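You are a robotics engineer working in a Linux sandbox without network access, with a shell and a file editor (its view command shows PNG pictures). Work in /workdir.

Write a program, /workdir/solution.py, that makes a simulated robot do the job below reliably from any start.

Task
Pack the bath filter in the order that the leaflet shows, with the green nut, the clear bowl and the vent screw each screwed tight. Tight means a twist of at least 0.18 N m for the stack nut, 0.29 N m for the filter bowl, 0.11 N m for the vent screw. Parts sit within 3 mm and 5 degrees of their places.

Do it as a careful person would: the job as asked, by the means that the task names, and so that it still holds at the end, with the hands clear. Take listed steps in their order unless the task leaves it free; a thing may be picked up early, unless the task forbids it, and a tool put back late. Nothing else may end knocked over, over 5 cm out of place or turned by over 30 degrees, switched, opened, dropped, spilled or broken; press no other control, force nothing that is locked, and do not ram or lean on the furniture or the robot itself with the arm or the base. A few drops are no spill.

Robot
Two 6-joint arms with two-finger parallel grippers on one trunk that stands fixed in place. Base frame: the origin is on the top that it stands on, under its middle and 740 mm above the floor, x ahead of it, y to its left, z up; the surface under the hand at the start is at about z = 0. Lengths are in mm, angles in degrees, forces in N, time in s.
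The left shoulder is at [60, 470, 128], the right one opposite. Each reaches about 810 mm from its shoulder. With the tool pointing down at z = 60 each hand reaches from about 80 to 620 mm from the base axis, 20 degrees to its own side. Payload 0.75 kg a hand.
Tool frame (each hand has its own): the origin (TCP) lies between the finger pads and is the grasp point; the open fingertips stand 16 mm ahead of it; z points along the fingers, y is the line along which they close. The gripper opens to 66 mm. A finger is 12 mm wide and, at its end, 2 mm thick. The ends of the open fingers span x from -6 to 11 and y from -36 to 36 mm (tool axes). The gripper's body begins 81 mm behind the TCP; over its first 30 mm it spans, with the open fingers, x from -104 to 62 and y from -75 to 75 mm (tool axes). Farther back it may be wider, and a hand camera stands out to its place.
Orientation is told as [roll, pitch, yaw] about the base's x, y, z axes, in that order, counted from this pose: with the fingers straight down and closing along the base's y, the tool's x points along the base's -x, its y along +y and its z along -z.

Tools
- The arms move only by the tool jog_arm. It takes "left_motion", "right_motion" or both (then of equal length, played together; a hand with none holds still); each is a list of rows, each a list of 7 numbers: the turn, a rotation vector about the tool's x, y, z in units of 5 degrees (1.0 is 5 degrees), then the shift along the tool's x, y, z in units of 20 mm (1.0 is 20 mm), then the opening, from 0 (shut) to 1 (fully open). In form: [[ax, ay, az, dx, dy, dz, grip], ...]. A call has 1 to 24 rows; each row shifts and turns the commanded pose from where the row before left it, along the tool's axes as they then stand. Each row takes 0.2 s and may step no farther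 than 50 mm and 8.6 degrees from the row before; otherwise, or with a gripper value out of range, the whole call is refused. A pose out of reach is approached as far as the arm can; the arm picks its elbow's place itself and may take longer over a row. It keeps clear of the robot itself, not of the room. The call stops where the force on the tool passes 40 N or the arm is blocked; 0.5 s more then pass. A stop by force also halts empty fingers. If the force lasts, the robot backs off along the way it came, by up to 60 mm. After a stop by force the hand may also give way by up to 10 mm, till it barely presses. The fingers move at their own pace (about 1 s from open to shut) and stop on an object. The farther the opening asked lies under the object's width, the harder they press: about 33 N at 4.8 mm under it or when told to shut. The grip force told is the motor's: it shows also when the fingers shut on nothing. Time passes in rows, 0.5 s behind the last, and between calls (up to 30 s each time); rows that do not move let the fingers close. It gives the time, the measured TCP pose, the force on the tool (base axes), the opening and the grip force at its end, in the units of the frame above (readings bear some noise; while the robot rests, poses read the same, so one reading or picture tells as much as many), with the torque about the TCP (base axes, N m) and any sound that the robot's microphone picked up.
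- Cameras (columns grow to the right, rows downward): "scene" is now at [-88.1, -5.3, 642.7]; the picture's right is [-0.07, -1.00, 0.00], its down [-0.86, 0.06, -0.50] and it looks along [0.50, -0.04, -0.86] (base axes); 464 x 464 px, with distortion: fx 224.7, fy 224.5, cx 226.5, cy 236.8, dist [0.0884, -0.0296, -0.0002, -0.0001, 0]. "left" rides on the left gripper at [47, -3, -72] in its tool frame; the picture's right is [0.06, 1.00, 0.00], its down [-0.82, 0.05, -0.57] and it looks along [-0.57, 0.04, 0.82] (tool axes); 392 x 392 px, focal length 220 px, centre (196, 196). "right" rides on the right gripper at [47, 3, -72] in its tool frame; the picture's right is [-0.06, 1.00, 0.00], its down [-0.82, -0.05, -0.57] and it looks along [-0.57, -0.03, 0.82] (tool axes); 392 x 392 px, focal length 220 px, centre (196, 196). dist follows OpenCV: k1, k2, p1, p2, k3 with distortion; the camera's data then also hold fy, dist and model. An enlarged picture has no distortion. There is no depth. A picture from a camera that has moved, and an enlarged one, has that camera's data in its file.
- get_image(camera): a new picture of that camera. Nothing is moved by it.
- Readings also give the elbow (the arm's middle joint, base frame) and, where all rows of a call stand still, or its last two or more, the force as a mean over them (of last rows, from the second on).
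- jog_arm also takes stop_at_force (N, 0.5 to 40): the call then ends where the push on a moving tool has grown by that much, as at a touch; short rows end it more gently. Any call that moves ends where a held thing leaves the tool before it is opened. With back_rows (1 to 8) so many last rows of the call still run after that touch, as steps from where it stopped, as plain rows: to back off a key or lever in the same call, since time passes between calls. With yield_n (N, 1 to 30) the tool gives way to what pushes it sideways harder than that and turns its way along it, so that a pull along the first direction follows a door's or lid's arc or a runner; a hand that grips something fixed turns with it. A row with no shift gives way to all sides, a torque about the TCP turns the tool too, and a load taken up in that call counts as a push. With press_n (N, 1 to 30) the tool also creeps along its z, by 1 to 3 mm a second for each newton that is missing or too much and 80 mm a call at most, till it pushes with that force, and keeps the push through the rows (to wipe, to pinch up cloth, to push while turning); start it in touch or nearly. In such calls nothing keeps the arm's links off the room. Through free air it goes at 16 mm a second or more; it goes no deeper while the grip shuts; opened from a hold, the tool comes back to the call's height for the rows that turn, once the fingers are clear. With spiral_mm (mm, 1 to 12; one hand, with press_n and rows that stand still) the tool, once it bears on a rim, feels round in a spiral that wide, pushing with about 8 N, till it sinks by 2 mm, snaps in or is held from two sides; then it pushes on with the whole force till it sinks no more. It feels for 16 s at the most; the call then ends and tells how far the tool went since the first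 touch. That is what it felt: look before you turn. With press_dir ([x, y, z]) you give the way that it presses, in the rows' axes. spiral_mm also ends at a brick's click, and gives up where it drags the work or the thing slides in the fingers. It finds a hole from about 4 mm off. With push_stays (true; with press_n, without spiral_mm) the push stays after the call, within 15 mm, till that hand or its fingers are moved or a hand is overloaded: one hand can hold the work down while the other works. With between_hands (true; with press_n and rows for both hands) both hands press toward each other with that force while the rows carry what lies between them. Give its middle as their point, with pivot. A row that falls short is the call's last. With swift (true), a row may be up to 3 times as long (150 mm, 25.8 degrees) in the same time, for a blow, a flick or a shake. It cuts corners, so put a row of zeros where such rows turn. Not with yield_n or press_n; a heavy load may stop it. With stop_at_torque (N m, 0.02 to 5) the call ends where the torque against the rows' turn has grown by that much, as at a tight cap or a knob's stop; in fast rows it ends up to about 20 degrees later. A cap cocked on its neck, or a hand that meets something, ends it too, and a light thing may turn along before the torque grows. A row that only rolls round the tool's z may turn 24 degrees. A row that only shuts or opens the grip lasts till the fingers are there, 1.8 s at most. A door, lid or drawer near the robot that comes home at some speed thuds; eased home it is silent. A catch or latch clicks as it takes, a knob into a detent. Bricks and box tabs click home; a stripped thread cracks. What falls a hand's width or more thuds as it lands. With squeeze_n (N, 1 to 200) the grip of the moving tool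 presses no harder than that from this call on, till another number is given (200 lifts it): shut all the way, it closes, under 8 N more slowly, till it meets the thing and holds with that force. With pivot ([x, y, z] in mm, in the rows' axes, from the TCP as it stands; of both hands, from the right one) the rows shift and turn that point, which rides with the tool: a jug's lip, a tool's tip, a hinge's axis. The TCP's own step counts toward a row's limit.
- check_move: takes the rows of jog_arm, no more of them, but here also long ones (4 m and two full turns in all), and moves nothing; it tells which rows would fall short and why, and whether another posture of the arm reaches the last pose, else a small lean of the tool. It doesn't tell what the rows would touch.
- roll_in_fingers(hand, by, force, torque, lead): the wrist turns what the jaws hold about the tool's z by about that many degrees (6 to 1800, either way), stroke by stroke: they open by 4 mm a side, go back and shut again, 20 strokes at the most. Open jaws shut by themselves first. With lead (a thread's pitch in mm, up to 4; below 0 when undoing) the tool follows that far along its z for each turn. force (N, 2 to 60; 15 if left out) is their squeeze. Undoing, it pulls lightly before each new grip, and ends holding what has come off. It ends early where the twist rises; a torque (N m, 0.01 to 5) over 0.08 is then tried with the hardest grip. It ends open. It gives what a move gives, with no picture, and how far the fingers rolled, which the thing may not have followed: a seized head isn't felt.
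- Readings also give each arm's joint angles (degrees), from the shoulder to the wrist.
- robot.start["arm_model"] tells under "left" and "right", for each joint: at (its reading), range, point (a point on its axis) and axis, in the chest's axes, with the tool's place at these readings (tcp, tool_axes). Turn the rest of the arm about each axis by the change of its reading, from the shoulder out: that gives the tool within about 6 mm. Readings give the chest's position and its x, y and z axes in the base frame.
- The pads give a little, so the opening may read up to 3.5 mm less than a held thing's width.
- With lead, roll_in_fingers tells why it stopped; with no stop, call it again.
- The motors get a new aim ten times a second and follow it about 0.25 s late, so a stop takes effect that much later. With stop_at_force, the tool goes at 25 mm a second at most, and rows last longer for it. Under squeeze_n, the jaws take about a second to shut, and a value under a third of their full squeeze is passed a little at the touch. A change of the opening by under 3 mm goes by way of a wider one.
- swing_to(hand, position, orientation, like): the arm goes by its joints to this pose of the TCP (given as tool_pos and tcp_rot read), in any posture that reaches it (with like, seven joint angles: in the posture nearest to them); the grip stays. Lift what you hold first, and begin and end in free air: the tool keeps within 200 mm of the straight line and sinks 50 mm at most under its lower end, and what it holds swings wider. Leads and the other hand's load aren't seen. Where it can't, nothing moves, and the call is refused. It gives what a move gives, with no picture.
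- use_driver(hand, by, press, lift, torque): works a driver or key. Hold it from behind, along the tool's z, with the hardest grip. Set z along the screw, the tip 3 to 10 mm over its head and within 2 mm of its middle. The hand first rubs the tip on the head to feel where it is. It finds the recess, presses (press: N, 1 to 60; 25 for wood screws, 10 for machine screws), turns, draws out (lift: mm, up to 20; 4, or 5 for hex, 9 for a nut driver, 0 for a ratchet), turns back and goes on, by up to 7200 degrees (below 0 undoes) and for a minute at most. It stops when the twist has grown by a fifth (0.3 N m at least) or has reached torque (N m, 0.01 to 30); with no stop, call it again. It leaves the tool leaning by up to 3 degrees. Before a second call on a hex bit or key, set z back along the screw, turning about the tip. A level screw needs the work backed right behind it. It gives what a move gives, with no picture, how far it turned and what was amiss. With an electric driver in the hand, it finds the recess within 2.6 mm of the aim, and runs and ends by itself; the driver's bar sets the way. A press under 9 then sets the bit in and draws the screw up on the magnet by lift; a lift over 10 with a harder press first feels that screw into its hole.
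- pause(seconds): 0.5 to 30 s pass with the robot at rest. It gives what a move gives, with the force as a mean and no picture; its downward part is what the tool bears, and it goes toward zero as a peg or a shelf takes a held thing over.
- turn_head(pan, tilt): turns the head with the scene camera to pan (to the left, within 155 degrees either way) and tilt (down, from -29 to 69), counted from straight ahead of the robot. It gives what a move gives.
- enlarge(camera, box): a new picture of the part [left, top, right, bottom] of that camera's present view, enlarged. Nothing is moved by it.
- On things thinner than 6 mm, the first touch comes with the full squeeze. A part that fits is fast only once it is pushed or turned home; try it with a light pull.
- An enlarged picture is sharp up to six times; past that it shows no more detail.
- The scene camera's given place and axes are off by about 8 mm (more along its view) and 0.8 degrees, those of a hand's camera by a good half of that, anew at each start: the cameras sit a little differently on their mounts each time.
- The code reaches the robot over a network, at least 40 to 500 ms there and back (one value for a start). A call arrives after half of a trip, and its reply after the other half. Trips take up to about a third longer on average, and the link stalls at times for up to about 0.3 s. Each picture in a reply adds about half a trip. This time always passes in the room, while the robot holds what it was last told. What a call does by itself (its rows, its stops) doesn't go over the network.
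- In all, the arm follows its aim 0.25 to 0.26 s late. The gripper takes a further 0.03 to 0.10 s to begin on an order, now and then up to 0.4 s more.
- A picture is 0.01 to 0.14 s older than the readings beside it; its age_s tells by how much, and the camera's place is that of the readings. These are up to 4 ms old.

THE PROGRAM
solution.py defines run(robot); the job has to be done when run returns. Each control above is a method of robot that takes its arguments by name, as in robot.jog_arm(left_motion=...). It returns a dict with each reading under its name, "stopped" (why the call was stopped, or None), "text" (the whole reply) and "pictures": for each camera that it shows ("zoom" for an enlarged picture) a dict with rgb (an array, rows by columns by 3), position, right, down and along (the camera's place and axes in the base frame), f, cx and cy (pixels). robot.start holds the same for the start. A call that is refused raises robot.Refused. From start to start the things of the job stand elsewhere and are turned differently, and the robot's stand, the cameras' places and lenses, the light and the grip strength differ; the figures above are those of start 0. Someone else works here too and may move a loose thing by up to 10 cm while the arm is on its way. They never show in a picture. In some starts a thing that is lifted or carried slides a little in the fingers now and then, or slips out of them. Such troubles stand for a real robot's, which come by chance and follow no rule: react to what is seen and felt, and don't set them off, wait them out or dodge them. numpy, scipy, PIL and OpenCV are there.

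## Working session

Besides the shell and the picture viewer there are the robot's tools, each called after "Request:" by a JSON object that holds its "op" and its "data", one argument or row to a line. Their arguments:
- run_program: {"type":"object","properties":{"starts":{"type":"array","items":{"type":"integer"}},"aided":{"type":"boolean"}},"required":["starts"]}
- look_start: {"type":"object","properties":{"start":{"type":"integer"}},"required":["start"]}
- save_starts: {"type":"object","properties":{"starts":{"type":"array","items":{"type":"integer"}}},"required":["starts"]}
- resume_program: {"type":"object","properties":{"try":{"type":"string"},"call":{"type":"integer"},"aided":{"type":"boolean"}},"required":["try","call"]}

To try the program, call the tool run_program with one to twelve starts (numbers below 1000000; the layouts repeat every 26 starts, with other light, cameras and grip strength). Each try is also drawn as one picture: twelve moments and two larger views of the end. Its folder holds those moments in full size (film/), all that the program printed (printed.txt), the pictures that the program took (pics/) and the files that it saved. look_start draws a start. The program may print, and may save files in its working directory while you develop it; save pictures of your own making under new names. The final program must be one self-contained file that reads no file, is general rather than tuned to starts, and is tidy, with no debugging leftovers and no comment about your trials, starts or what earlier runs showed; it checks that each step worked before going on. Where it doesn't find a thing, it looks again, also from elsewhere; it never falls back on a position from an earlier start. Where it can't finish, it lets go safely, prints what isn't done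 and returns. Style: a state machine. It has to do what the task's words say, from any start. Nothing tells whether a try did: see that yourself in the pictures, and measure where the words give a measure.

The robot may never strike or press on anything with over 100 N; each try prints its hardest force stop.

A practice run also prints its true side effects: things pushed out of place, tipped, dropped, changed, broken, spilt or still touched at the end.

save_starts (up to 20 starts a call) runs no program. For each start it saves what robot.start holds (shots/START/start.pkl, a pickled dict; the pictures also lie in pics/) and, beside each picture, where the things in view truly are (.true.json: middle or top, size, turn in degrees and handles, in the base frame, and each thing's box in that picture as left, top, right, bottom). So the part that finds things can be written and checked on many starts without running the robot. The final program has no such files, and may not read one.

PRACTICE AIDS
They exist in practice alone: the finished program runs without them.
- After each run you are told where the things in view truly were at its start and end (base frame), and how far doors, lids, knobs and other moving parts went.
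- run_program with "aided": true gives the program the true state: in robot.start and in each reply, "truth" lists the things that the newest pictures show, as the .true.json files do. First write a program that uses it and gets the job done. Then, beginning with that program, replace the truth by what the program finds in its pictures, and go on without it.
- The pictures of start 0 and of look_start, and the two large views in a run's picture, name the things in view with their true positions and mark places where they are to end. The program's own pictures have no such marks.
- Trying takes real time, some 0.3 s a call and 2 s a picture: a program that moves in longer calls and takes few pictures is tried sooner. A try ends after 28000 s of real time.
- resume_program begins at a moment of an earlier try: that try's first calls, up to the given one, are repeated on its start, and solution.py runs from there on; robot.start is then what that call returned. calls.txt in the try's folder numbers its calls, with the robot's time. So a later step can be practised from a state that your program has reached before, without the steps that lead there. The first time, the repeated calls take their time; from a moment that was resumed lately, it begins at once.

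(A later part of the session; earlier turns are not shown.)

```bash
cd /workdir && ls && wc -l src/* && cat src/g_job.py
```

```text
__pycache__
an1.py
an2.py
an3.py
an36.py
an36b.py
an36c.py
an4.py
an5.py
an6.py
an7.py
build.sh
chk.py
dev.py
devrun.py
dig.py
e1.py
e2.py
e3.py
e40.py
e41.py
e42.py
e43.py
e44.py
e45.py
e46.py
e47.py
ed.py
exp2.py
exp3.py
exp4.py
exp5.py
kin.py
lib.py
mont.py
montage.py
ov.py
pics
runs
shots
solution.py
src
src_v1
src_v2
src_v3
src_v4
src_v5
src_v6
start0
t1.py
t10.py
t11.py
t12.py
t13.py
t14.py
t15.py
t16.py
t17.py
t18.py
t19.py
t2.py
t20.py
t21.py
t22.py
t23.py
t24.py
t25.py
t26.py
t27.py
t28.py
t29.py
t3.py
t30.py
t31.py
t32.py
t33.py
t34.py
t35.py
t36.py
t4.py
t5.py
t6.py
t7.py
t8.py
t9.py
t_cal.py
t_fing.py
t_fing2.py
t_head.py
t_model.py
tm.py
v
vv.py
x1.py
x2.py
x3.py
xw.py
   132 src/a_geometry.py
   629 src/b_vision.py
   202 src/c_calib.py
   173 src/d_world.py
   161 src/e_arm.py
   240 src/f_plan.py
   627 src/g_job.py
    13 src/h_run.py
  2177 total
# ---------------------------------------------------------------------------- the job


class Cameras:
    """Takes pictures and places them by the calibration."""

    def __init__(self, robot, arms):
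        self.robot, self.arms = robot, arms
        self.models = {"scene": SceneModel(), **{hand: arm.model for hand, arm in arms.items()}}
        self.bench = dict.fromkeys(self.models, np.full(3, 140.0))

    def placed(self, picture, camera):
        view = View(picture, camera, self.arms.get(camera))
        self.models[camera].place(view)
        return view

    def picture(self, camera):
        reply = self.robot.get_image(camera=camera)
        view = self.placed(reply["pictures"][camera], camera)
        if view.joints is not None:
            self.arms[camera].q = view.joints
        colour = view.bench_colour()
        if colour is not None:
            self.bench[camera] = colour
        view.balance(self.bench[camera])
        return view

    def closer(self, view, point, radius):
        """An enlarged picture of what lies within `radius` of the point in that view."""
        half = int(np.clip(radius * view.pixels_per_mm(point), view.size / 12, view.size / 2))
        u, v = np.clip(view.project(point), half, view.size - half).astype(int).tolist()
        reply = self.robot.enlarge(camera=view.camera, box=[u - half, v - half, u + half, v + half])
        zoom = self.placed(reply["pictures"]["zoom"], view.camera)
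        if zoom.joints is not None:
            zoom.joints = view.joints
            self.models[view.camera].place(zoom)
            zoom.axes = view.axes @ view.told[1].T @ zoom.told[1]
        zoom.balance(view.bench_colour_in(zoom))
        return zoom


# Where the right hand looks from, counted from the head: x, y, z, lean, and the x, y that its camera turns to.
SURVEY = ((-30, -260, 225, 10, -250, -150), (10, -140, 215, -5, -100, 0), (-60, -170, 215, 20, 0, 0),
          (-170, -170, 235, -12, 0, -230), (-220, -90, 215, 8, 100, 0), (-130, -60, 215, 0, 0, 0),
          (-160, 20, 215, 25, 0, 0), (0, -30, 225, 22, -200, 0))
# Where the scene camera turns for one overview after another.
PANS = (-15, 8, -30)

# The offsets at which a part feels for the rod or the hole, one after the other.
FEELERS = [np.zeros(3)] * 2 + [radius * about_z(angle + 30 * (radius > 2))[:, 0]
                               for radius in (1.4, 2.6) for angle in (0, 180, 60, 240, 120, 300)]
STROKE = 150.0
MOST_TRIES = 12


class Job:
    """The state machine. Each state is a method that returns the next one."""

    def __init__(self, robot):
        self.robot = robot
        self.arms = {hand: Arm(robot, hand) for hand in HANDS}
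        self.cameras = Cameras(robot, self.arms)
        self.world = None
        self.done = 0
        self.tries = self.searches = self.pokes = self.doubts = self.strokes = 0
        self.hold = self.heading = self.level = None
        self.aside = self.tight = False
        self.watch_errors, self.camera_errors = {}, {}

    @property
    def step(self):
        return STEPS[self.done]

    @property
    def loose_kinds(self):
        return [kind for kind in SHAPES if any(step.kind == kind for step in STEPS[self.done:])]

    def on_axis(self, level):
        """Where the present part's middle is when its lowest point is at this level on the filter's axis."""
        return self.world.head.centre + self.step.middle(level)

    # ------------------------------------------------------------------------ moving

    def other(self, arm):
        return next(other for other in self.arms.values() if other is not arm)

    def go(self, arm, goal, station=None, hold=None):
        """Takes an arm to these joint angles on a free way; tells whether it got there."""
        arm.station = None
        for _ in range(3):
            opening = arm.opening if hold else max(arm.opening, arm.grip * FULL_OPENING)
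            arm.sweep(route(self.world, arm, goal, opening, hold) if self.world else [goal])
            if np.abs(arm.q - goal).max() < 3:
                arm.station = station
                return True
            if hold and not self.holding():
                break
        return False

    def park(self, arm):
        if arm.station != "parked":
            self.go(arm, arm.model.joints_for(np.array([280, SHOULDER[arm.hand][1], 320]), leaning(0, 0)), "parked")

    def park_both(self):
        for arm in self.arms.values():
            self.park(arm)

    def watch(self, arm):
        """Brings this hand's camera to look at the filter from the side."""
        if arm.station != "watching":
            heading = outward(arm.hand, self.world.head.centre)
            axes = leaning(heading, 44)
            eye = at_height(self.world.head.centre - 265 * about_z(heading)[:, 0], 200)
            arm.grip = 1.0
            self.go(arm, arm.model.joints_for(eye - axes @ arm.model.mount[0], axes), "watching")

    def travel(self, centre, loaded):
        """Takes the hold to `centre`, with the other arm out of the way."""
        self.park(self.other(self.hold.arm))
        return self.go(self.hold.arm, self.hold.joints(centre, self.heading), hold=self.hold if loaded else None)

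    def miss(self, goal):
        return goal - self.hold.part_pose()[0]

    def bring(self, goal, step=8.0):
        return self.hold.arm.move(*self.hold.pose(goal, self.heading), step=step)

    def sink_to(self, goal, step=6.0):
        self.bring(goal, step)
        for _ in range(2):
            miss = self.miss(goal)
            self.log("  sink", miss @ about_z(self.heading))
            if not -4 < miss[2] < -0.8:
                break
            self.hold.arm.nudge(miss * [np.nan, np.nan, 0.9], learn=0.1)

    def centre_on(self, goal, tolerance):
        """Nudges the hold over `goal`, harder while the joints stick."""
        gain = 0.85
        for _ in range(5):
            miss = self.miss(goal)
            self.log("  centre", miss @ about_z(self.heading))
            if norm(miss[:2]) < tolerance or norm(miss) > 15:
                break
            self.hold.arm.nudge(miss * [gain, gain, 0.8 if abs(miss[2]) > 2 else np.nan])
            stuck = self.miss(goal)[:2] @ miss[:2] > 0.6 * miss[:2] @ miss[:2]
            gain = gain + 0.6 if stuck else 0.85

    def withdraw(self, way):
        """Draws the open hand up and back from the filter, leaning it as far as its reach demands."""
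        arm = self.hold.arm
        p, axes = arm.pose
        pinch = p + PINCH * axes[:, 2] - way * leaning(self.heading, self.step.lean)[:, 2]
        axes = leaning(self.heading, max(least_lean(arm, pinch), angle_between(axes[:, 2], -UP)))
        arm.move(pinch - PINCH * axes[:, 2], axes)

    def holding(self):
        return self.hold.arm.grip == 0 and abs(self.hold.arm.opening - 2 * self.hold.part.shape.radius + 2.5) < 5

    def anchored(self):
        """Whether the held part stays where it is under a light pull."""
        arm = self.hold.arm
        height = arm.pose[0][2]
        for pull in (2.0, 3.2):
            arm.nudge(np.array([np.nan, np.nan, pull]), rows=2, learn=0)
            self.log("  pull", arm.pose[0][2] - height, arm.force)
            if arm.pose[0][2] - height > 1.5:
                return False
            if norm(arm.force) > 25:
                break
        return True

    # ------------------------------------------------------------------------ looking

    def overview(self, pan):
        self.park_both()
        self.robot.turn_head(pan=pan, tilt=56)
        whole = self.cameras.picture("scene")
        return whole, [self.cameras.closer(whole, np.array([x, y, 0.0]), 190) for x in (430, 150) for y in (130, -110, -350)]

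    def look_around(self, head):
        """Pictures of the whole bench from both hands' cameras."""
        views = []
        for arm, side in zip(self.arms.values(), (1, -1)):
            for x, y, z, lean, look_x, look_y in SURVEY:
                p = head + [x, side * y, z]
                heading = outward(arm.hand, p)
                spin = (heading - bearing([look_x - x, side * (look_y - y)]) + 180) % 360 - 180
                self.go(arm, within_reach(arm.hand, p, leaning(heading, lean, np.clip(spin, -150, 150))))
                views.append(self.cameras.picture(arm.hand))
            self.park(arm)
        return views

    def close_views(self, point, radius):
        """Enlarged pictures of a place at the filter from the working hand and from the watching one."""
        arm = self.hold.arm
        self.watch(self.other(arm))
        views = [self.cameras.closer(self.cameras.picture(hand), point, radius) for hand in (arm.hand, self.other(arm).hand)]
        stack = [cylinder for cylinder in self.world.fitted if cylinder[0] == SHAPES["press disc"].radius]
        for view in views:
            view.screens = [fingers(*arm.pose, arm.opening),
                            solid([(BOSS_RADIUS - 2, 0, BOSS_TOP - 2), *stack[-1:]], self.world.head.centre)]
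        views[1].eye = views[1].eye + self.watch_errors.get(views[1].camera, 0)
        return views

    def landmark(self):
        """The fixed thing nearest to where the present part goes on: its kind and place."""
        centre = self.world.head.centre
        if self.step.kind == "vent screw":
            return "nipple", centre + (self.step.mouth - ALL_SHAPES["nipple"].half) * UP
        if self.step.kind == "filter bowl":
            return "stack nut", centre + (STEPS[self.done - 1].seat + SHAPES["stack nut"].sole) * UP
        return "rod", centre

    def measure(self):
        """Finds the held part from both hands' cameras, set true on a landmark of the filter."""
        part = self.hold.part
        tall = part.kind == "filter bowl"
        centre, axes = self.hold.part_pose()
        own, side = self.close_views(centre - (part.shape.sole + (-10 if tall else 10)) * UP, 70 if tall else 48)
        side_reach = 1.5 if side.camera in self.watch_errors else 5.0
        for view, reach, trust in ((own, 2.0, [1, 1, 0]), (side, side_reach, [1, 1, 1])):
            view.screens.append(solid(sections(part.kind), centre, axes, 3.0))
            error = camera_error(view, *self.landmark(), self.world.head.axes, reach)
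            view.screens.pop()
            self.log("  error", view.camera, error)
            if error is not None:
                self.camera_errors[own.camera, view.camera] = error * trust
            view.eye = view.eye + self.camera_errors.get((own.camera, view.camera), 0)
        fit = fit_held(own, side, part.kind, centre, axes, 6 if tall else 21)
        self.log("rod", view=own, fit=[fit, Fit(*self.landmark(), self.world.head.axes, 1, 1)])
        self.log("rod", view=side, fit=[fit, Fit(*self.landmark(), self.world.head.axes, 1, 1)])
        self.log("held", self.hold.arm.opening, fit and ((fit.centre - centre) @ about_z(self.heading), fit.tilt, fit.visible, fit.support))
        return fit

    def fitted_height(self):
        """How far over its seat the present part sits on the filter, or None where it isn't seen there."""
        kind, seat = self.step.kind, self.on_axis(self.step.seat)
        if kind in STACK:
            view = self.cameras.picture(self.hold.arm.hand)
            self.log("top", disc_on_top(view, seat), view=view)
            return 0.0 if disc_on_top(view, seat) == kind else None
        views = self.close_views(seat - (50 * UP if kind == "filter bowl" else 0), 45)
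        for view in views:
            view.eye = view.eye + self.camera_errors.get((views[0].camera, view.camera), 0)
        fit = fit_on_filter(views, kind, seat, 18)
        self.log("rod", view=views[0], fit=fit)
        self.log("rod", view=views[1], fit=fit)
        self.log("placed", fit and (fit.centre - seat, fit.tilt, fit.visible, fit.support))
        if fit is None or fit.support < 0.25 or (kind in SHAPES and wall_colour(views[1], fit) < 0.3):
            return None
        return fit.centre[2] - seat[2]

    # ------------------------------------------------------------------------ planning

    def working_holds(self, part):
        step = next(step for step in STEPS[self.done:] if step.kind == part.kind)
        return working_holds(self.world, self.arms.values(), part, step)

    def put_down(self):
        """Sets the held part on a free spot from which it can be worked with; tells whether that went well."""
        hold, part = self.hold, self.hold.part
        part.failures = []
        spots = (spot for spot in free_spots(self.world, part, 0 if part.kind == self.step.kind else 190)
                 if any(in_range(hold.joints(spot + 45 * UP, heading)) for heading, _ in headings_about(hold.arm.hand, spot, 45)))
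        for spot in islice(spots, 120):
            room, heading = best_heading(self.world, hold, spot)
            if room > 4 and best_grasp(self.world, self.working_holds(Part(part.kind, spot)))[0] > 4:
                break
        else:
            spot = part.centre
            heading = best_heading(self.world, hold, spot)[1]
        if heading is None:
            return False
        self.heading = heading
        self.log("aside", spot, heading)
        if not (self.travel(spot + 45 * UP, loaded=True) and self.holding()):
            return False
        self.bring(spot + 9 * UP)
        self.sink_to(spot + 0.3 * UP)
        part.centre = at_height(hold.part_pose()[0], spot[2])
        self.world.add(part)
        return self.holding()

    def open_and_rise(self):
        arm = self.hold.arm
        arm.let_go(self.hold.opening)
        arm.move(arm.pose[0] + (self.hold.depth + 20) * UP)

    # ------------------------------------------------------------------------ states: finding and fetching

    def survey(self):
        """Calibrates the cameras and arms on the parts, and maps the bench."""
        self.tries += 1
        if self.tries > 4:
            return self.give_up
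        whole, views = self.overview(PANS[(self.tries - 1) % len(PANS)])
        middle = self.world.head.centre if self.world else middle_of_work(views)
        if middle is None:
            return self.survey
< truncated lines 408-430 >
...ill watch the other hand."""
        head = self.world.head
        for arm in self.arms.values():
            self.watch(arm)
            view = self.cameras.closer(self.cameras.picture(arm.hand), head.centre + 95 * UP, 70)
            error = camera_error(view, "rod", head.centre, head.axes, 5.0)
            self.log("rod", arm.hand, error, view=view, fit=Fit("rod", head.centre - (0 if error is None else error), head.axes, 1, 1))
            if error is not None:
                self.watch_errors[arm.hand] = error
            self.park(arm)
        return self.choose

    def choose(self):
        """Settles which part to fetch with which hand, and whether it has to be set in a better place first."""
        self.tries += 1
        if self.tries > MOST_TRIES:
            return self.give_up
        parts = [part for part in self.world.parts if part.kind == self.step.kind]
        if not parts:
            return self.search
        if any(near_robot(part.centre) for part in parts):
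            self.park_both()
        holds = [hold for part in parts for hold in self.working_holds(part)]
        room, self.heading, self.hold = best_grasp(self.world, holds)
        self.aside = room < 1.5 or self.hold.part.tilt > MOST_SWING
        if not holds:
            parts = [part for part in self.world.parts if part.kind == "filter bowl"]
        if self.aside:
            others = [hold for part in parts for arm in self.arms.values() for hold in moving_holds(arm, part)]
            room, self.heading, self.hold = best_grasp(self.world, others)
        if self.hold is None:
            self.world.parts = [part for part in self.world.parts if part not in parts]
            return self.search
        self.log("choose", self.step.kind, self.hold.arm.hand, self.hold.part.centre, room, self.heading, self.hold.lean, self.aside)
        return self.approach

    def search(self):
        """Looks for what isn't where it was: with the scene camera first, then also with the hands'."""
        self.searches += 1
        if self.searches > 5:
            return self.give_up
        whole, views = self.overview(PANS[self.searches % len(PANS)])
        if self.searches > 1:
            views += self.look_around(self.world.head.centre)
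        for view in views:
            self.world.notice(view, kinds=self.loose_kinds)
        bowl = self.step.kind != "vent screw" and find_bowl(views)
        if bowl and norm((bowl.centre - self.world.head.centre)[:2]) > BOX_HALF:
            self.world.parts = [part for part in self.world.parts if part.kind != "filter bowl"]
            self.world.add(Part("filter bowl", at_height(bowl.centre, BOWL.middle)))
        self.log("search", [(p.kind[:4], p.centre[:2].round()) for p in self.world.parts], view=whole)
        return self.choose

    def relocate(self, fit, view):
        """Takes over where a picture from the hand shows the chosen part; gives how far that is from before."""
        part = self.hold.part
        anchor = (part.shape.half - 4) * UP if part.kind == "filter bowl" else 0
        before, part.centre = part.centre, on_level(view.eye, fit.centre + anchor, (part.centre + anchor)[2]) - anchor
        return norm(part.centre - before)

    def approach(self):
        """Goes over the part and checks that it, and what lies about it, is as planned."""
        hold, arm, part = self.hold, self.hold.arm, self.hold.part
        arm.resume()
        arm.grip = hold.opening / FULL_OPENING
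        planned, known = part.centre, list(self.world.parts)
        if not self.travel(planned + (hold.depth + LOOK_GAP) * UP, loaded=False):
            part.failures.append((arm.hand, self.heading))
            return self.choose
        view = self.cameras.picture(arm.hand)
        self.world.notice(view, kinds=self.loose_kinds, around=planned, within=100)
        new = [other for other in self.world.parts if other not in known]
        view.screens = [fingers(*view.tool, view.opening)]
        fit = fit_lying(view, part.kind, part.centre) if part.shape.tumbles else \
            fit_outline([view], part.kind, part.centre, spread=(6, 6, 3))
        self.log("look", fit and (fit.centre - planned, fit.visible, fit.support, fit.tilt, bearing(fit.axes[:, 1]) - 90), [(p.kind, p.centre) for p in new], view=view, fit=fit)
        if fit is None or fit.support < 0.45:
            self.world.parts.remove(part)
            return self.choose if any(other.kind == part.kind for other in new) else self.search
        turned = angle_between(fit.axes[:, 2], part.axes[:, 2]) > 15
        if part.shape.tumbles:
            part.rest(round(fit.tilt), bearing(fit.axes[:, 1]) - 90)
        self.relocate(fit, view)
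        return self.choose if norm(part.centre - planned) > 5 or turned or new else self.grasp

    def grasp(self):
        """Looks again from close by, takes the part and lifts it."""
        hold, arm, part = self.hold, self.hold.arm, self.hold.part
        self.bring(part.centre + (hold.depth + 5) * UP)
        view = self.cameras.picture(arm.hand)
        view.screens = [fingers(*view.tool, view.opening)]
        fit = fit_outline([view], part.kind, part.centre, part.axes, 2.5, (3, 3, 1.5), by_colour=False)
        self.log("rod", fit and (fit.centre - part.centre, fit.visible, fit.support), view=view, fit=fit)
        if fit is None or fit.support < 0.45 or self.relocate(fit, view) > 6:
            return self.back_off
        self.sink_to(part.centre)
        self.centre_on(part.centre, 2.0)
        if self.miss(part.centre)[2] < -3.5 or norm(self.miss(part.centre)[:2]) > 3.5:
            return self.back_off
        self.log("force", arm.force)
        if arm.force[2] > 12:
            arm.nudge(np.array([np.nan, np.nan, 1.5]), learn=0)
        arm.set_opening(0)
        self.log("shut", arm.opening, self.miss(part.centre))
        if not self.holding():
            return self.back_off
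        self.bring(part.centre + 45 * UP, 12)
        self.world.parts.remove(part)
        if not self.holding():
            return self.lost
        if hold.swing:
            part.rest(part.tilt - abs(hold.swing), part.toward)
            self.hold = hold.swung()
        return self.set_aside if self.aside else self.carry

    def back_off(self):
        """Gives up this grasp."""
        part = self.hold.part
        self.open_and_rise()
        part.failures.append((self.hold.arm.hand, self.heading))
        if len(part.failures) >= 3:
            self.world.parts.remove(part)
        return self.choose

    def lost(self):
        """The part has left the fingers."""
        self.log("LOST", self.hold.arm.opening, self.hold.arm.pose[0])
        self.hold.arm.let_go(self.hold.opening)
        self.searches = 0
        return self.search

    def set_aside(self):
        if self.put_down():
            self.open_and_rise()
            return self.choose
        return self.give_up if self.holding() else self.lost

    def carry(self):
        self.heading = working_heading(self.world, self.hold, self.step)
        self.pokes = self.doubts = 0
        arrived = self.heading is not None and self.travel(self.on_axis(self.step.entry), loaded=True)
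        if not self.holding():
            return self.lost
        return self.align if arrived else self.set_aside

    # ------------------------------------------------------------------------ states: fitting

    def align(self):
        """Measures how the part lies in the fingers, just over what it is to go on."""
        hover = self.on_axis(self.step.hover)
        if norm(self.miss(hover)) > 6:
            self.bring(hover)
        fit = self.measure() if self.holding() else None
        if not self.holding():
            return self.release
        if fit and fit.support > self.step.sure:
            self.hold.correct(fit)
        else:
            self.doubts += 1
        fit_to_go = in_range(self.hold.joints(self.on_axis(self.step.mouth), self.heading)) \
            and (self.step.pitch or self.hold.lean > self.step.lean - 6)
        if fit_to_go and self.pokes < len(FEELERS) and self.doubts < 2:
            return self.insert
        self.hold.arm.move(self.hold.arm.pose[0] + max(self.miss(self.on_axis(self.step.entry))[2], 0) * UP)
        return self.set_aside

    def insert(self):
        """Sets the part gently on the rod, the boss, the stack or the hole, and feels whether it goes on."""
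        arm, step = self.hold.arm, self.step
        mouth = self.on_axis(step.mouth) + FEELERS[self.pokes] @ about_z(self.heading).T
        self.pokes += 1
        if self.miss(mouth)[2] < -20:
            self.bring(mouth + 14 * UP)
        self.sink_to(mouth + 4 * UP)
        self.centre_on(mouth + 4 * UP, 0.5)
        arm.nudge(self.miss(mouth - 6.5 * UP), rows=5, learn=0)
        self.log("entered", self.miss(mouth) @ about_z(self.heading))
        if not self.holding():
            return self.release
        if step.kind in SMALL_SCREWS:
            return self.start_thread
        return self.lower if self.miss(mouth)[2] > 2.5 else self.align

    def lower(self):
        """Leads the part down to where it rests."""
        step, past_collar = self.step, ROD_COLLAR - 10
        for level in [past_collar] * (step.rest + 3 < past_collar < step.mouth) + [step.rest]:
            goal = self.on_axis(level + 0.5)
            for offset in FEELERS[1:8]:
                self.sink_to(goal + offset, 7)
                if not self.holding() or self.miss(goal)[2] > -2.8:
                    break
                self.bring(self.hold.part_pose()[0] + 9 * UP, 4)
        self.level, self.strokes, self.tight = step.rest + 1, 0, False
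        return self.screw if step.pitch and self.holding() else self.release

    def start_thread(self):
        """Turns the nut or screw under a light push, and makes sure that it has caught before letting go of it."""
        arm, step = self.hold.arm, self.step
        start = arm.q[5]
        arm.spin(STROKE, 6, drop=step.mouth - step.rest + 3, stop_at_torque=0.3)
        depth = self.miss(self.on_axis(step.mouth))[2]
        caught = depth > 4 or (self.holding() and self.anchored())
        self.log("started", arm.q[5], depth, self.miss(self.on_axis(step.mouth)), caught, arm.twist)
        if not self.holding():
            return self.release
        if caught:
            self.level = np.clip(step.mouth - depth, step.rest - 0.5, step.mouth)
            self.strokes, self.tight = 0, False
            return self.screw
        arm.move(arm.pose[0] + 6 * UP)
        arm.spin(start, 8)
        return self.align

    def regrip(self):
        """Lets go, winds the wrist back and grips the part anew, with the tool as upright as the reach allows."""
        arm, kind = self.hold.arm, self.step.kind
        arm.let_go(self.hold.opening)
        arm.resume()
        pinch = self.world.head.centre + (self.level + SCREW_LEVEL[kind] + FINGERTIP + 0.5 - PINCH) * UP
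        axes = leaning(outward(arm.hand, pinch), least_lean(arm, pinch))
        low, high = (arm.model.joints_for(pinch - PINCH * axes[:, 2] + lift * UP, axes) for lift in (0, 4))
        arm.sweep([np.r_[high[:5], arm.q[5]], np.r_[high[:5], -STROKE]])
        for _ in range(3):
            arm.follow(np.linspace(np.r_[high[:5], -STROKE], np.r_[low[:5], -STROKE], 3))
            p, axes = arm.pose
            miss = pinch - p - PINCH * axes[:, 2]
            self.log("  regrip", miss, arm.q)
            if norm(miss[:2]) < 2 and abs(miss[2]) < 1.8:
                break
        arm.set_opening(0)

    def screw(self):
        """One stroke, which ends where the twist rises."""
        arm, step = self.hold.arm, self.step
        if self.strokes == 0 or arm.q[5] > STROKE - 40:
            self.strokes += 1
            if self.strokes > (step.rest - step.seat) / step.pitch * 180 / STROKE + 4:
                return self.release
            self.regrip()
        if not self.holding():
            return self.release
        start, last_turn = arm.q[5], self.level - step.seat < 1.2 * step.pitch + 2.5
        drop = min(step.pitch * (STROKE - start) / 360, self.level - step.seat)
        reply = arm.spin(STROKE, 4 if last_turn else 8, drop, stop_at_torque=0.13)
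        self.level = max(self.level - step.pitch * (arm.q[5] - start) / 360, step.seat)
        self.log("stroke", self.level, arm.q[5], arm.twist, arm.opening, arm.pose[0] - self.world.head.centre)
        return self.tighten if reply["stopped"] or arm.twist > 0.15 else self.screw

    def tighten(self):
        """Turns on by little steps until the wrist's torque, less its friction, is well over what counts as tight."""
        arm, needed = self.hold.arm, self.step.twist
        wanted, twists = 1.3 * needed + 0.12, []
        while len(twists) < 10 and arm.q[5] < JOINT_RANGE[1, 5] - 3 and self.holding():
            arm.spin(arm.q[5] + 2 + wanted / Arm.ROLL_STIFFNESS, 1.5)
            twists.append(arm.twist)
            self.log("  twist", arm.q[5], arm.twist, arm.opening)
            if twists[-1] >= wanted or max(twists[-2:]) < 0.12:
                break
        self.tight = max(twists, default=0) >= (wanted if len(twists) < 10 else needed + 0.12)
        return self.release if self.tight else self.screw

    def release(self):
        """Opens the fingers and draws the hand back along them."""
        arm = self.hold.arm
        arm.let_go(self.hold.opening)
        if abs(arm.q[5]) > 30:
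            arm.spin(0, 8)
        self.withdraw(45)
        return self.inspect

    def inspect(self):
        """Checks that the part sits in its place before the next step begins."""
        step = self.step
        height = self.fitted_height()
        if height is None:
            self.withdraw(35)
            return self.lost
        if step.pitch and not (self.tight and height < 4):
            self.tries += 1
            self.level, self.strokes = step.seat + max(height, 0), 0
            return self.screw if self.tries <= MOST_TRIES else self.give_up
        if height > 4:
            return self.give_up
        middle = self.on_axis(step.seat)[2]
        self.world.fitted += [(radius, 0, middle + high) for radius, _, high in sections(step.kind)]
        self.withdraw(35)
        self.done += 1
        self.tries = self.searches = 0
        self.tight = False
        return self.choose if self.done < len(STEPS) else self.finish

    def finish(self):
        self.park_both()
        print("The filter is packed, and its nut, bowl and vent screw are tight.")

    def give_up(self):
        """Sets down what is held, clears the hands and tells what is left."""
        if self.hold and self.hold.arm.grip == 0:
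            to_mouth = self.miss(self.on_axis(self.step.mouth))
            if self.holding() and (to_mouth[2] < 0 or norm(to_mouth[:2]) > 5):
                self.put_down()
            self.open_and_rise()
        self.park_both()
        print("Not done:", ", ".join(step.kind for step in STEPS[self.done:]))
```

```bash
cd /workdir && sed -n 278,318p src/g_job.py; cat src/h_run.py; cat src/f_plan.py
```

```text
            return False
        self.bring(spot + 9 * UP)
        self.sink_to(spot + 0.3 * UP)
        part.centre = at_height(hold.part_pose()[0], spot[2])
        self.world.add(part)
        return self.holding()

    def open_and_rise(self):
        arm = self.hold.arm
        arm.let_go(self.hold.opening)
        arm.move(arm.pose[0] + (self.hold.depth + 20) * UP)

    # ------------------------------------------------------------------------ states: finding and fetching

    def survey(self):
        """Calibrates the cameras and arms on the parts, and maps the bench."""
        self.tries += 1
        if self.tries > 4:
            return self.give_up
        whole, views = self.overview(PANS[(self.tries - 1) % len(PANS)])
        middle = self.world.head.centre if self.world else middle_of_work(views)
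        if middle is None:
            return self.survey
        views += self.look_around(middle)
        for hand, arm in self.arms.items():
            arm.tie_camera([view for view in views if view.camera == hand])
        parts, misfit = calibrate(self.cameras.models, views)
        self.cameras.models["scene"].place(whole)
        head = find_head(views)
        head = head and fit_outline(views, "rod", at_height(head.centre, 0), head.axes, 2.0, (2, 2, 0), yaw=1.0, by_colour=False)
        if head is None or misfit > 1.5:
            return self.survey
        self.world = World(head, leaflet_blocks(whole))
        self.world.parts = [Part(part.kind, part.centre) for part in parts]
        bowl = find_bowl(views)
        if bowl:
            self.world.parts.append(Part("filter bowl", at_height(bowl.centre, BOWL.middle)))
        self.world.map_clutter(views)
        self.log("misfit", misfit, "head", head.centre, head.support, [(p.kind[:4], p.centre[:2].round()) for p in self.world.parts])
        if norm(head.centre - middle) > 50 or (bowl is None and self.tries < len(PANS)):
            return self.survey


def run(robot):
    job = Job(robot)
    state = job.survey
    while state:
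        try:
            state = state()
        except robot.Refused as refusal:
            print("A move was refused:", refusal)
            for arm in job.arms.values():
                arm.command = None
            state = None if state == job.give_up else job.give_up
# ---------------------------------------------------------------------------- planning


@dataclass(frozen=True)
class Step:
    """A step of the leaflet, with the heights that the part's lowest point passes on its way."""
    kind: str
    hover: float  # where it is measured
    mouth: float  # where it meets what it goes on
    rest: float  # where it comes to rest when lowered
    seat: float  # where it ends
    pitch: float = 0.0
    twist: float = 0.0  # the torque that counts as tight, N m
    lean: float = 24.0  # at which the rod passes between the hand's finger rail and its bracket
    sure: float = 0.45  # the share of its rims that has to match for a measurement to count

    def middle(self, level):
        """How high its middle is with its lowest point at this level."""
        return (level + ALL_SHAPES[self.kind].sole) * UP

    @property
    def entry(self):
        """Where it is brought over the filter."""
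        return max(self.hover, ROD_TOP + 20)


STACK = ("grid disc", "felt pad", "grid disc", "carbon pad", "grid disc", "felt pad",
         "grid disc", "carbon pad", "grid disc", "felt pad", "press disc")
STEPS = (Step("seal ring", BOSS_TOP + 22, BOSS_TOP, 33.5, 30.2, lean=29.0, sure=0.38),
         *(Step(kind, ROD_TOP + 30, ROD_TOP, BOSS_TOP + 8 * k, BOSS_TOP + 8 * k) for k, kind in enumerate(STACK)),
         Step("stack nut", ROD_TOP + 20, ROD_TOP, 139.0, 131.2, 1.25, 0.18),
         Step("filter bowl", ROD_TOP + 28, 131.4, 42.0, 34.0, 3.0, 0.29, sure=0.3),
         Step("vent screw", 177.0, 164.2, 163.7, 157.5, 1.25, 0.11, sure=0.35))
SMALL_SCREWS = ("stack nut", "vent screw")

# How high over a part's lowest point the fingertips end when they pick it up, and when they screw it.
PICK_LEVEL = {"stack nut": 5.0, "filter bowl": 75.0, "vent screw": 7.0}
SCREW_LEVEL = {"stack nut": 6.5, "filter bowl": 82.0, "vent screw": 7.5}
# The point on the tool's z about which a screwed part is held.
PINCH = 12.0
# How far over a part the fingertips stop for a first look at it.
LOOK_GAP = 35.0
# The least room that a grasp is tried with; the fingers may nudge a neighbour.
LEAST_ROOM = -6.0
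# How far the hand swings a tumbled part up at one go.
MOST_SWING = 70


@dataclass
class Hold:
    """How a hand holds an upright part: the tool's axes at heading 0, and the part's middle in the tool frame."""
    arm: Arm
    part: Part
    attitude: np.ndarray
    seat: np.ndarray
    opening: float
    swing: float = 0.0  # about its y, toward the upright, for a tumbled part

    @property
    def depth(self):
        """How far the fingertips reach under the part's top."""
        top = self.part.shape.half + 6 * bool(self.swing)
        return top - (self.attitude @ ([0, 0, FINGERTIP + 3] - self.seat))[2]

    @property
    def lean(self):
        return angle_between(self.attitude[:, 2], -UP)

    def swung(self):
        """The hold after it has swung its part up."""
        return replace(self, attitude=about_y(-self.swing) @ self.attitude, swing=0.0)

    def pose(self, centre, heading):
        axes = about_z(heading) @ self.attitude
        return centre - axes @ self.seat, axes

    def joints(self, centre, heading):
        return self.arm.model.joints_for(*self.pose(centre, heading))

    def part_pose(self):
        """Where the held part is now, and its axes."""
        p, axes = self.arm.pose
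        return p + axes @ self.seat, axes @ self.attitude.T

    def correct(self, fit):
        """Takes over how a picture shows the part lying in the fingers."""
        p, axes = self.arm.pose
        self.seat = (fit.centre - p) @ axes
        tilted = self.attitude @ axes.T @ fit.axes[:, 2]
        self.attitude = turn(np.cross(tilted, UP) / np.sinc(angle_between(tilted, UP) / 180) * 180 / np.pi) @ self.attitude

    def load(self):
        """Points of the held part in the tool frame."""
        shape = self.part.shape
        heights = np.linspace(-shape.sole, shape.half, int(shape.half / 8) + 2)
        return self.seat + np.vstack([circle(shape.radius, z, 12).points for z in heights]) @ self.attitude


def fingertip_hold(arm, part, lean, spin=0.0, gap=6.0):
    """The hold in which the fingertips reach down the part's side to the level that suits it."""
    axes = leaning(0, lean, spin)
    lowest = (np.array([[-6, 0, FINGERTIP], [8.4, 0, FINGERTIP + 0.5]]) @ axes.T)[:, 2].min()
    raised = part.kind == "seal ring" and part.centre[2] > 8
    level = PICK_LEVEL.get(part.kind, -3.0 if raised else 0.7)
    pinch = {"filter bowl": [2, 0, 0], "stack nut": [1, 0, PINCH], "vent screw": [1, 0, PINCH]}.get(part.kind, [3, 0, 14])
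    middle = at_height(axes @ pinch, lowest - level + part.shape.sole)
    return Hold(arm, part, axes, middle @ axes, min(2 * (part.shape.radius + gap), FULL_OPENING))


def swinging_holds(arm, part, lean):
    """The two holds that pinch a tumbled part across its tilt, and have this lean once they have swung it up."""
    seat = np.array([1, 0, max(10, FINGERTIP + 5 - part.centre[2])])
    swings = [side * min(part.tilt, MOST_SWING) for side in (1, -1)]
    return [Hold(arm, part, leaning(0, lean - swing), seat, 2 * part.shape.radius + 16, swing) for swing in swings]


def least_lean(arm, point, elbow=31.0):
    """The smallest lean at which the fingers reach this point with the elbow still bent by that much."""
    for lean in range(40):
        axes = leaning(outward(arm.hand, point), lean)
        if arm.model.joints_for(point - PINCH * axes[:, 2], axes)[2] >= elbow:
            break
    return lean


def headings_about(hand, point, step=10):
    """Headings, beginning with the one in which the arm stretches to the point."""
    return [(outward(hand, point) + side * off, off) for off in range(0, 181, step) for side in ((1, -1) if off % 180 else (1,))]


def near_robot(point):
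    return any(norm(point[:2] - foot) < 230 for foot, _ in ROBOT_FEET)


def best_heading(world, hold, centre, enough=8.0):
    """The heading that leaves most room for lowering the hold to `centre`, less a toll for odd and failed ones."""
    best = LEAST_ROOM, None
    bound = hold.swing and hold.part.tilt < 180
    for heading, off in [(hold.part.toward + 180 * (hold.swing < 0), 0)] if bound else headings_about(hold.arm.hand, centre):
        if best[0] >= enough - off / 60:
            break
        failed = sum(hand == hold.arm.hand and abs((heading - old + 180) % 360 - 180) < 25 for hand, old in hold.part.failures)
        joints = [hold.joints(centre + height * UP, heading) for height in (0, hold.depth + 10, hold.depth + LOOK_GAP)]
        if all(in_range(q) for q in joints):
            room = min(world.arm_clearance(hold.arm, q, hold.opening, but=hold.part) for q in joints)
            merit = min(room, enough) - off / 60 - 2 * failed
            above = np.clip(hold.joints(centre + 200 * UP, heading), *JOINT_RANGE)
            if merit > best[0] and (not near_robot(centre) or hold.arm.allows([above, *joints[::-1]])):
                best = merit, heading
    return best


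def best_grasp(world, holds):
    """Of these holds, the one that leaves most room for picking up a well seen part: room, heading, hold."""
    options = [(*best_heading(world, hold, hold.part.centre), hold) for hold in holds]
    options = [option for option in options if option[1] is not None]
    return max(options, key=lambda option: option[0] + min(option[2].part.seen, 3), default=(LEAST_ROOM, None, None))


def working_heading(world, hold, step):
    """The heading in which a hold can put its part in place, with the hand clear of the loose parts; or None."""
    entry, rest = (world.head.centre + step.middle(level) for level in (step.entry, step.rest))
    blocks = [part.block() for part in world.parts if part is not hold.part]
    for heading, _ in headings_about(hold.arm.hand, entry)[:1 if step.pitch else 9]:
        p, axes = hold.pose(rest, heading)
        points = np.vstack([hand_points(p - back * axes[:, 2], axes, hold.opening) for back in (0, 30, 60)])
        if in_range(hold.joints(entry, heading)) and all(block.distance(points).min() > 11 for block in blocks):
            return heading
    return None


def working_holds(world, arms, part, step):
    """The holds in which this part can be put in its place."""
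    entry = world.head.centre + step.middle(step.entry)
    leans = {arm: least_lean(arm, entry, 29) if part.kind in SMALL_SCREWS else step.lean for arm in arms}
    holds = [hold for arm, lean in leans.items() if lean <= max(min(leans.values()) + 2, 5)
             for hold in (swinging_holds(arm, part, lean) if part.tilt else [fingertip_hold(arm, part, lean)])]
    return [hold for hold in holds if working_heading(world, hold.swung(), step) is not None]


def moving_holds(arm, part):
    """The holds in which this part can be set down elsewhere."""
    if part.tilt:
        return [hold for lean in (35, 20, 0, -20, -35) for hold in swinging_holds(arm, part, lean) if hold.lean < 50]
    return [fingertip_hold(arm, part, lean, spin, 5) for lean, spin in ((24, 0), (10, 0), (0, 0), (20, 180))]


def free_spots(world, part, keep_off):
    """Places on the bench with room all round for this part, `keep_off` from the head or more; the handiest first."""
    height = resting_height(part.kind, part.tilt)
    grid = np.stack(np.meshgrid(np.arange(110, 470, 15.0), np.arange(-350, 220, 15.0), [height]), -1).reshape(-1, 3)
    room = np.minimum(world.distances(at_height(grid, -99), but=part) - part.shape.radius, 45)
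    free = (room > 10) & (norm(grid - part.centre) > 25) & (norm((grid - world.head.centre)[:, :2]) > keep_off)
    order = np.argsort(norm(grid - world.head.centre + [120, 60, 0]) - 8 * room)
    return [grid[k] for k in order if free[k] and not near_robot(grid[k])]


def within_reach(hand, p, axes):
    """Joint angles for a read pose, drawn in toward the shoulder as far as the arm's reach demands."""
    inward = unit(at_height(SHOULDER[hand] - p, 0))
    for pull in range(0, 400, 10):
        q = inverse(hand, p + pull * inward, axes)
        if q[2] >= JOINT_RANGE[0, 2]:
            break
    return np.clip(q, *JOINT_RANGE)


def route(world, arm, goal, opening, hold=None):
    """Stations on a free way to these joint angles: straight if that is clear, else over the top."""
    options = {"load": hold.load(), "but": hold.part} if hold else {}

    def room(stations):
        least = np.inf
        for a, b in zip([arm.q, *stations], stations):
            for q in np.linspace(a, b, int(np.abs(b - a).max() / 2.5) + 2):
                way = min(norm(forward(arm.hand, q)[0] - end) for end in ends)
                wanted = min(tight + 0.3 * way, 28.0)
                least = min(least, world.arm_clearance(arm, q, opening, **options) - wanted)
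                if least <= best[0]:
                    return least
        return least

    def raised(q, height, pull):
        p, axes = forward(arm.hand, q)
        return within_reach(arm.hand, at_height(p, max(p[2], height)) + pull * unit(at_height(SHOULDER[arm.hand] - p, 0)), axes)

    ends = [forward(arm.hand, q)[0] for q in (arm.q, goal)]
    tight = min(world.arm_clearance(arm, q, opening, **options) for q in (arm.q, goal)) - 2
    ways = [[goal]]
    for height in (110, 205, 250, 310):
        ways += [[raised(arm.q, height, 0), raised(goal, height, 0), goal],
                 [raised(arm.q, height, 0), raised((arm.q + goal) / 2, height, 90), raised(goal, height, 0), goal]]
    best = -np.inf, None
    for way in ways:
        best = max(best, (room(way), way), key=lambda option: option[0])
        if best[0] >= 0:
            break
    return best[1]
```

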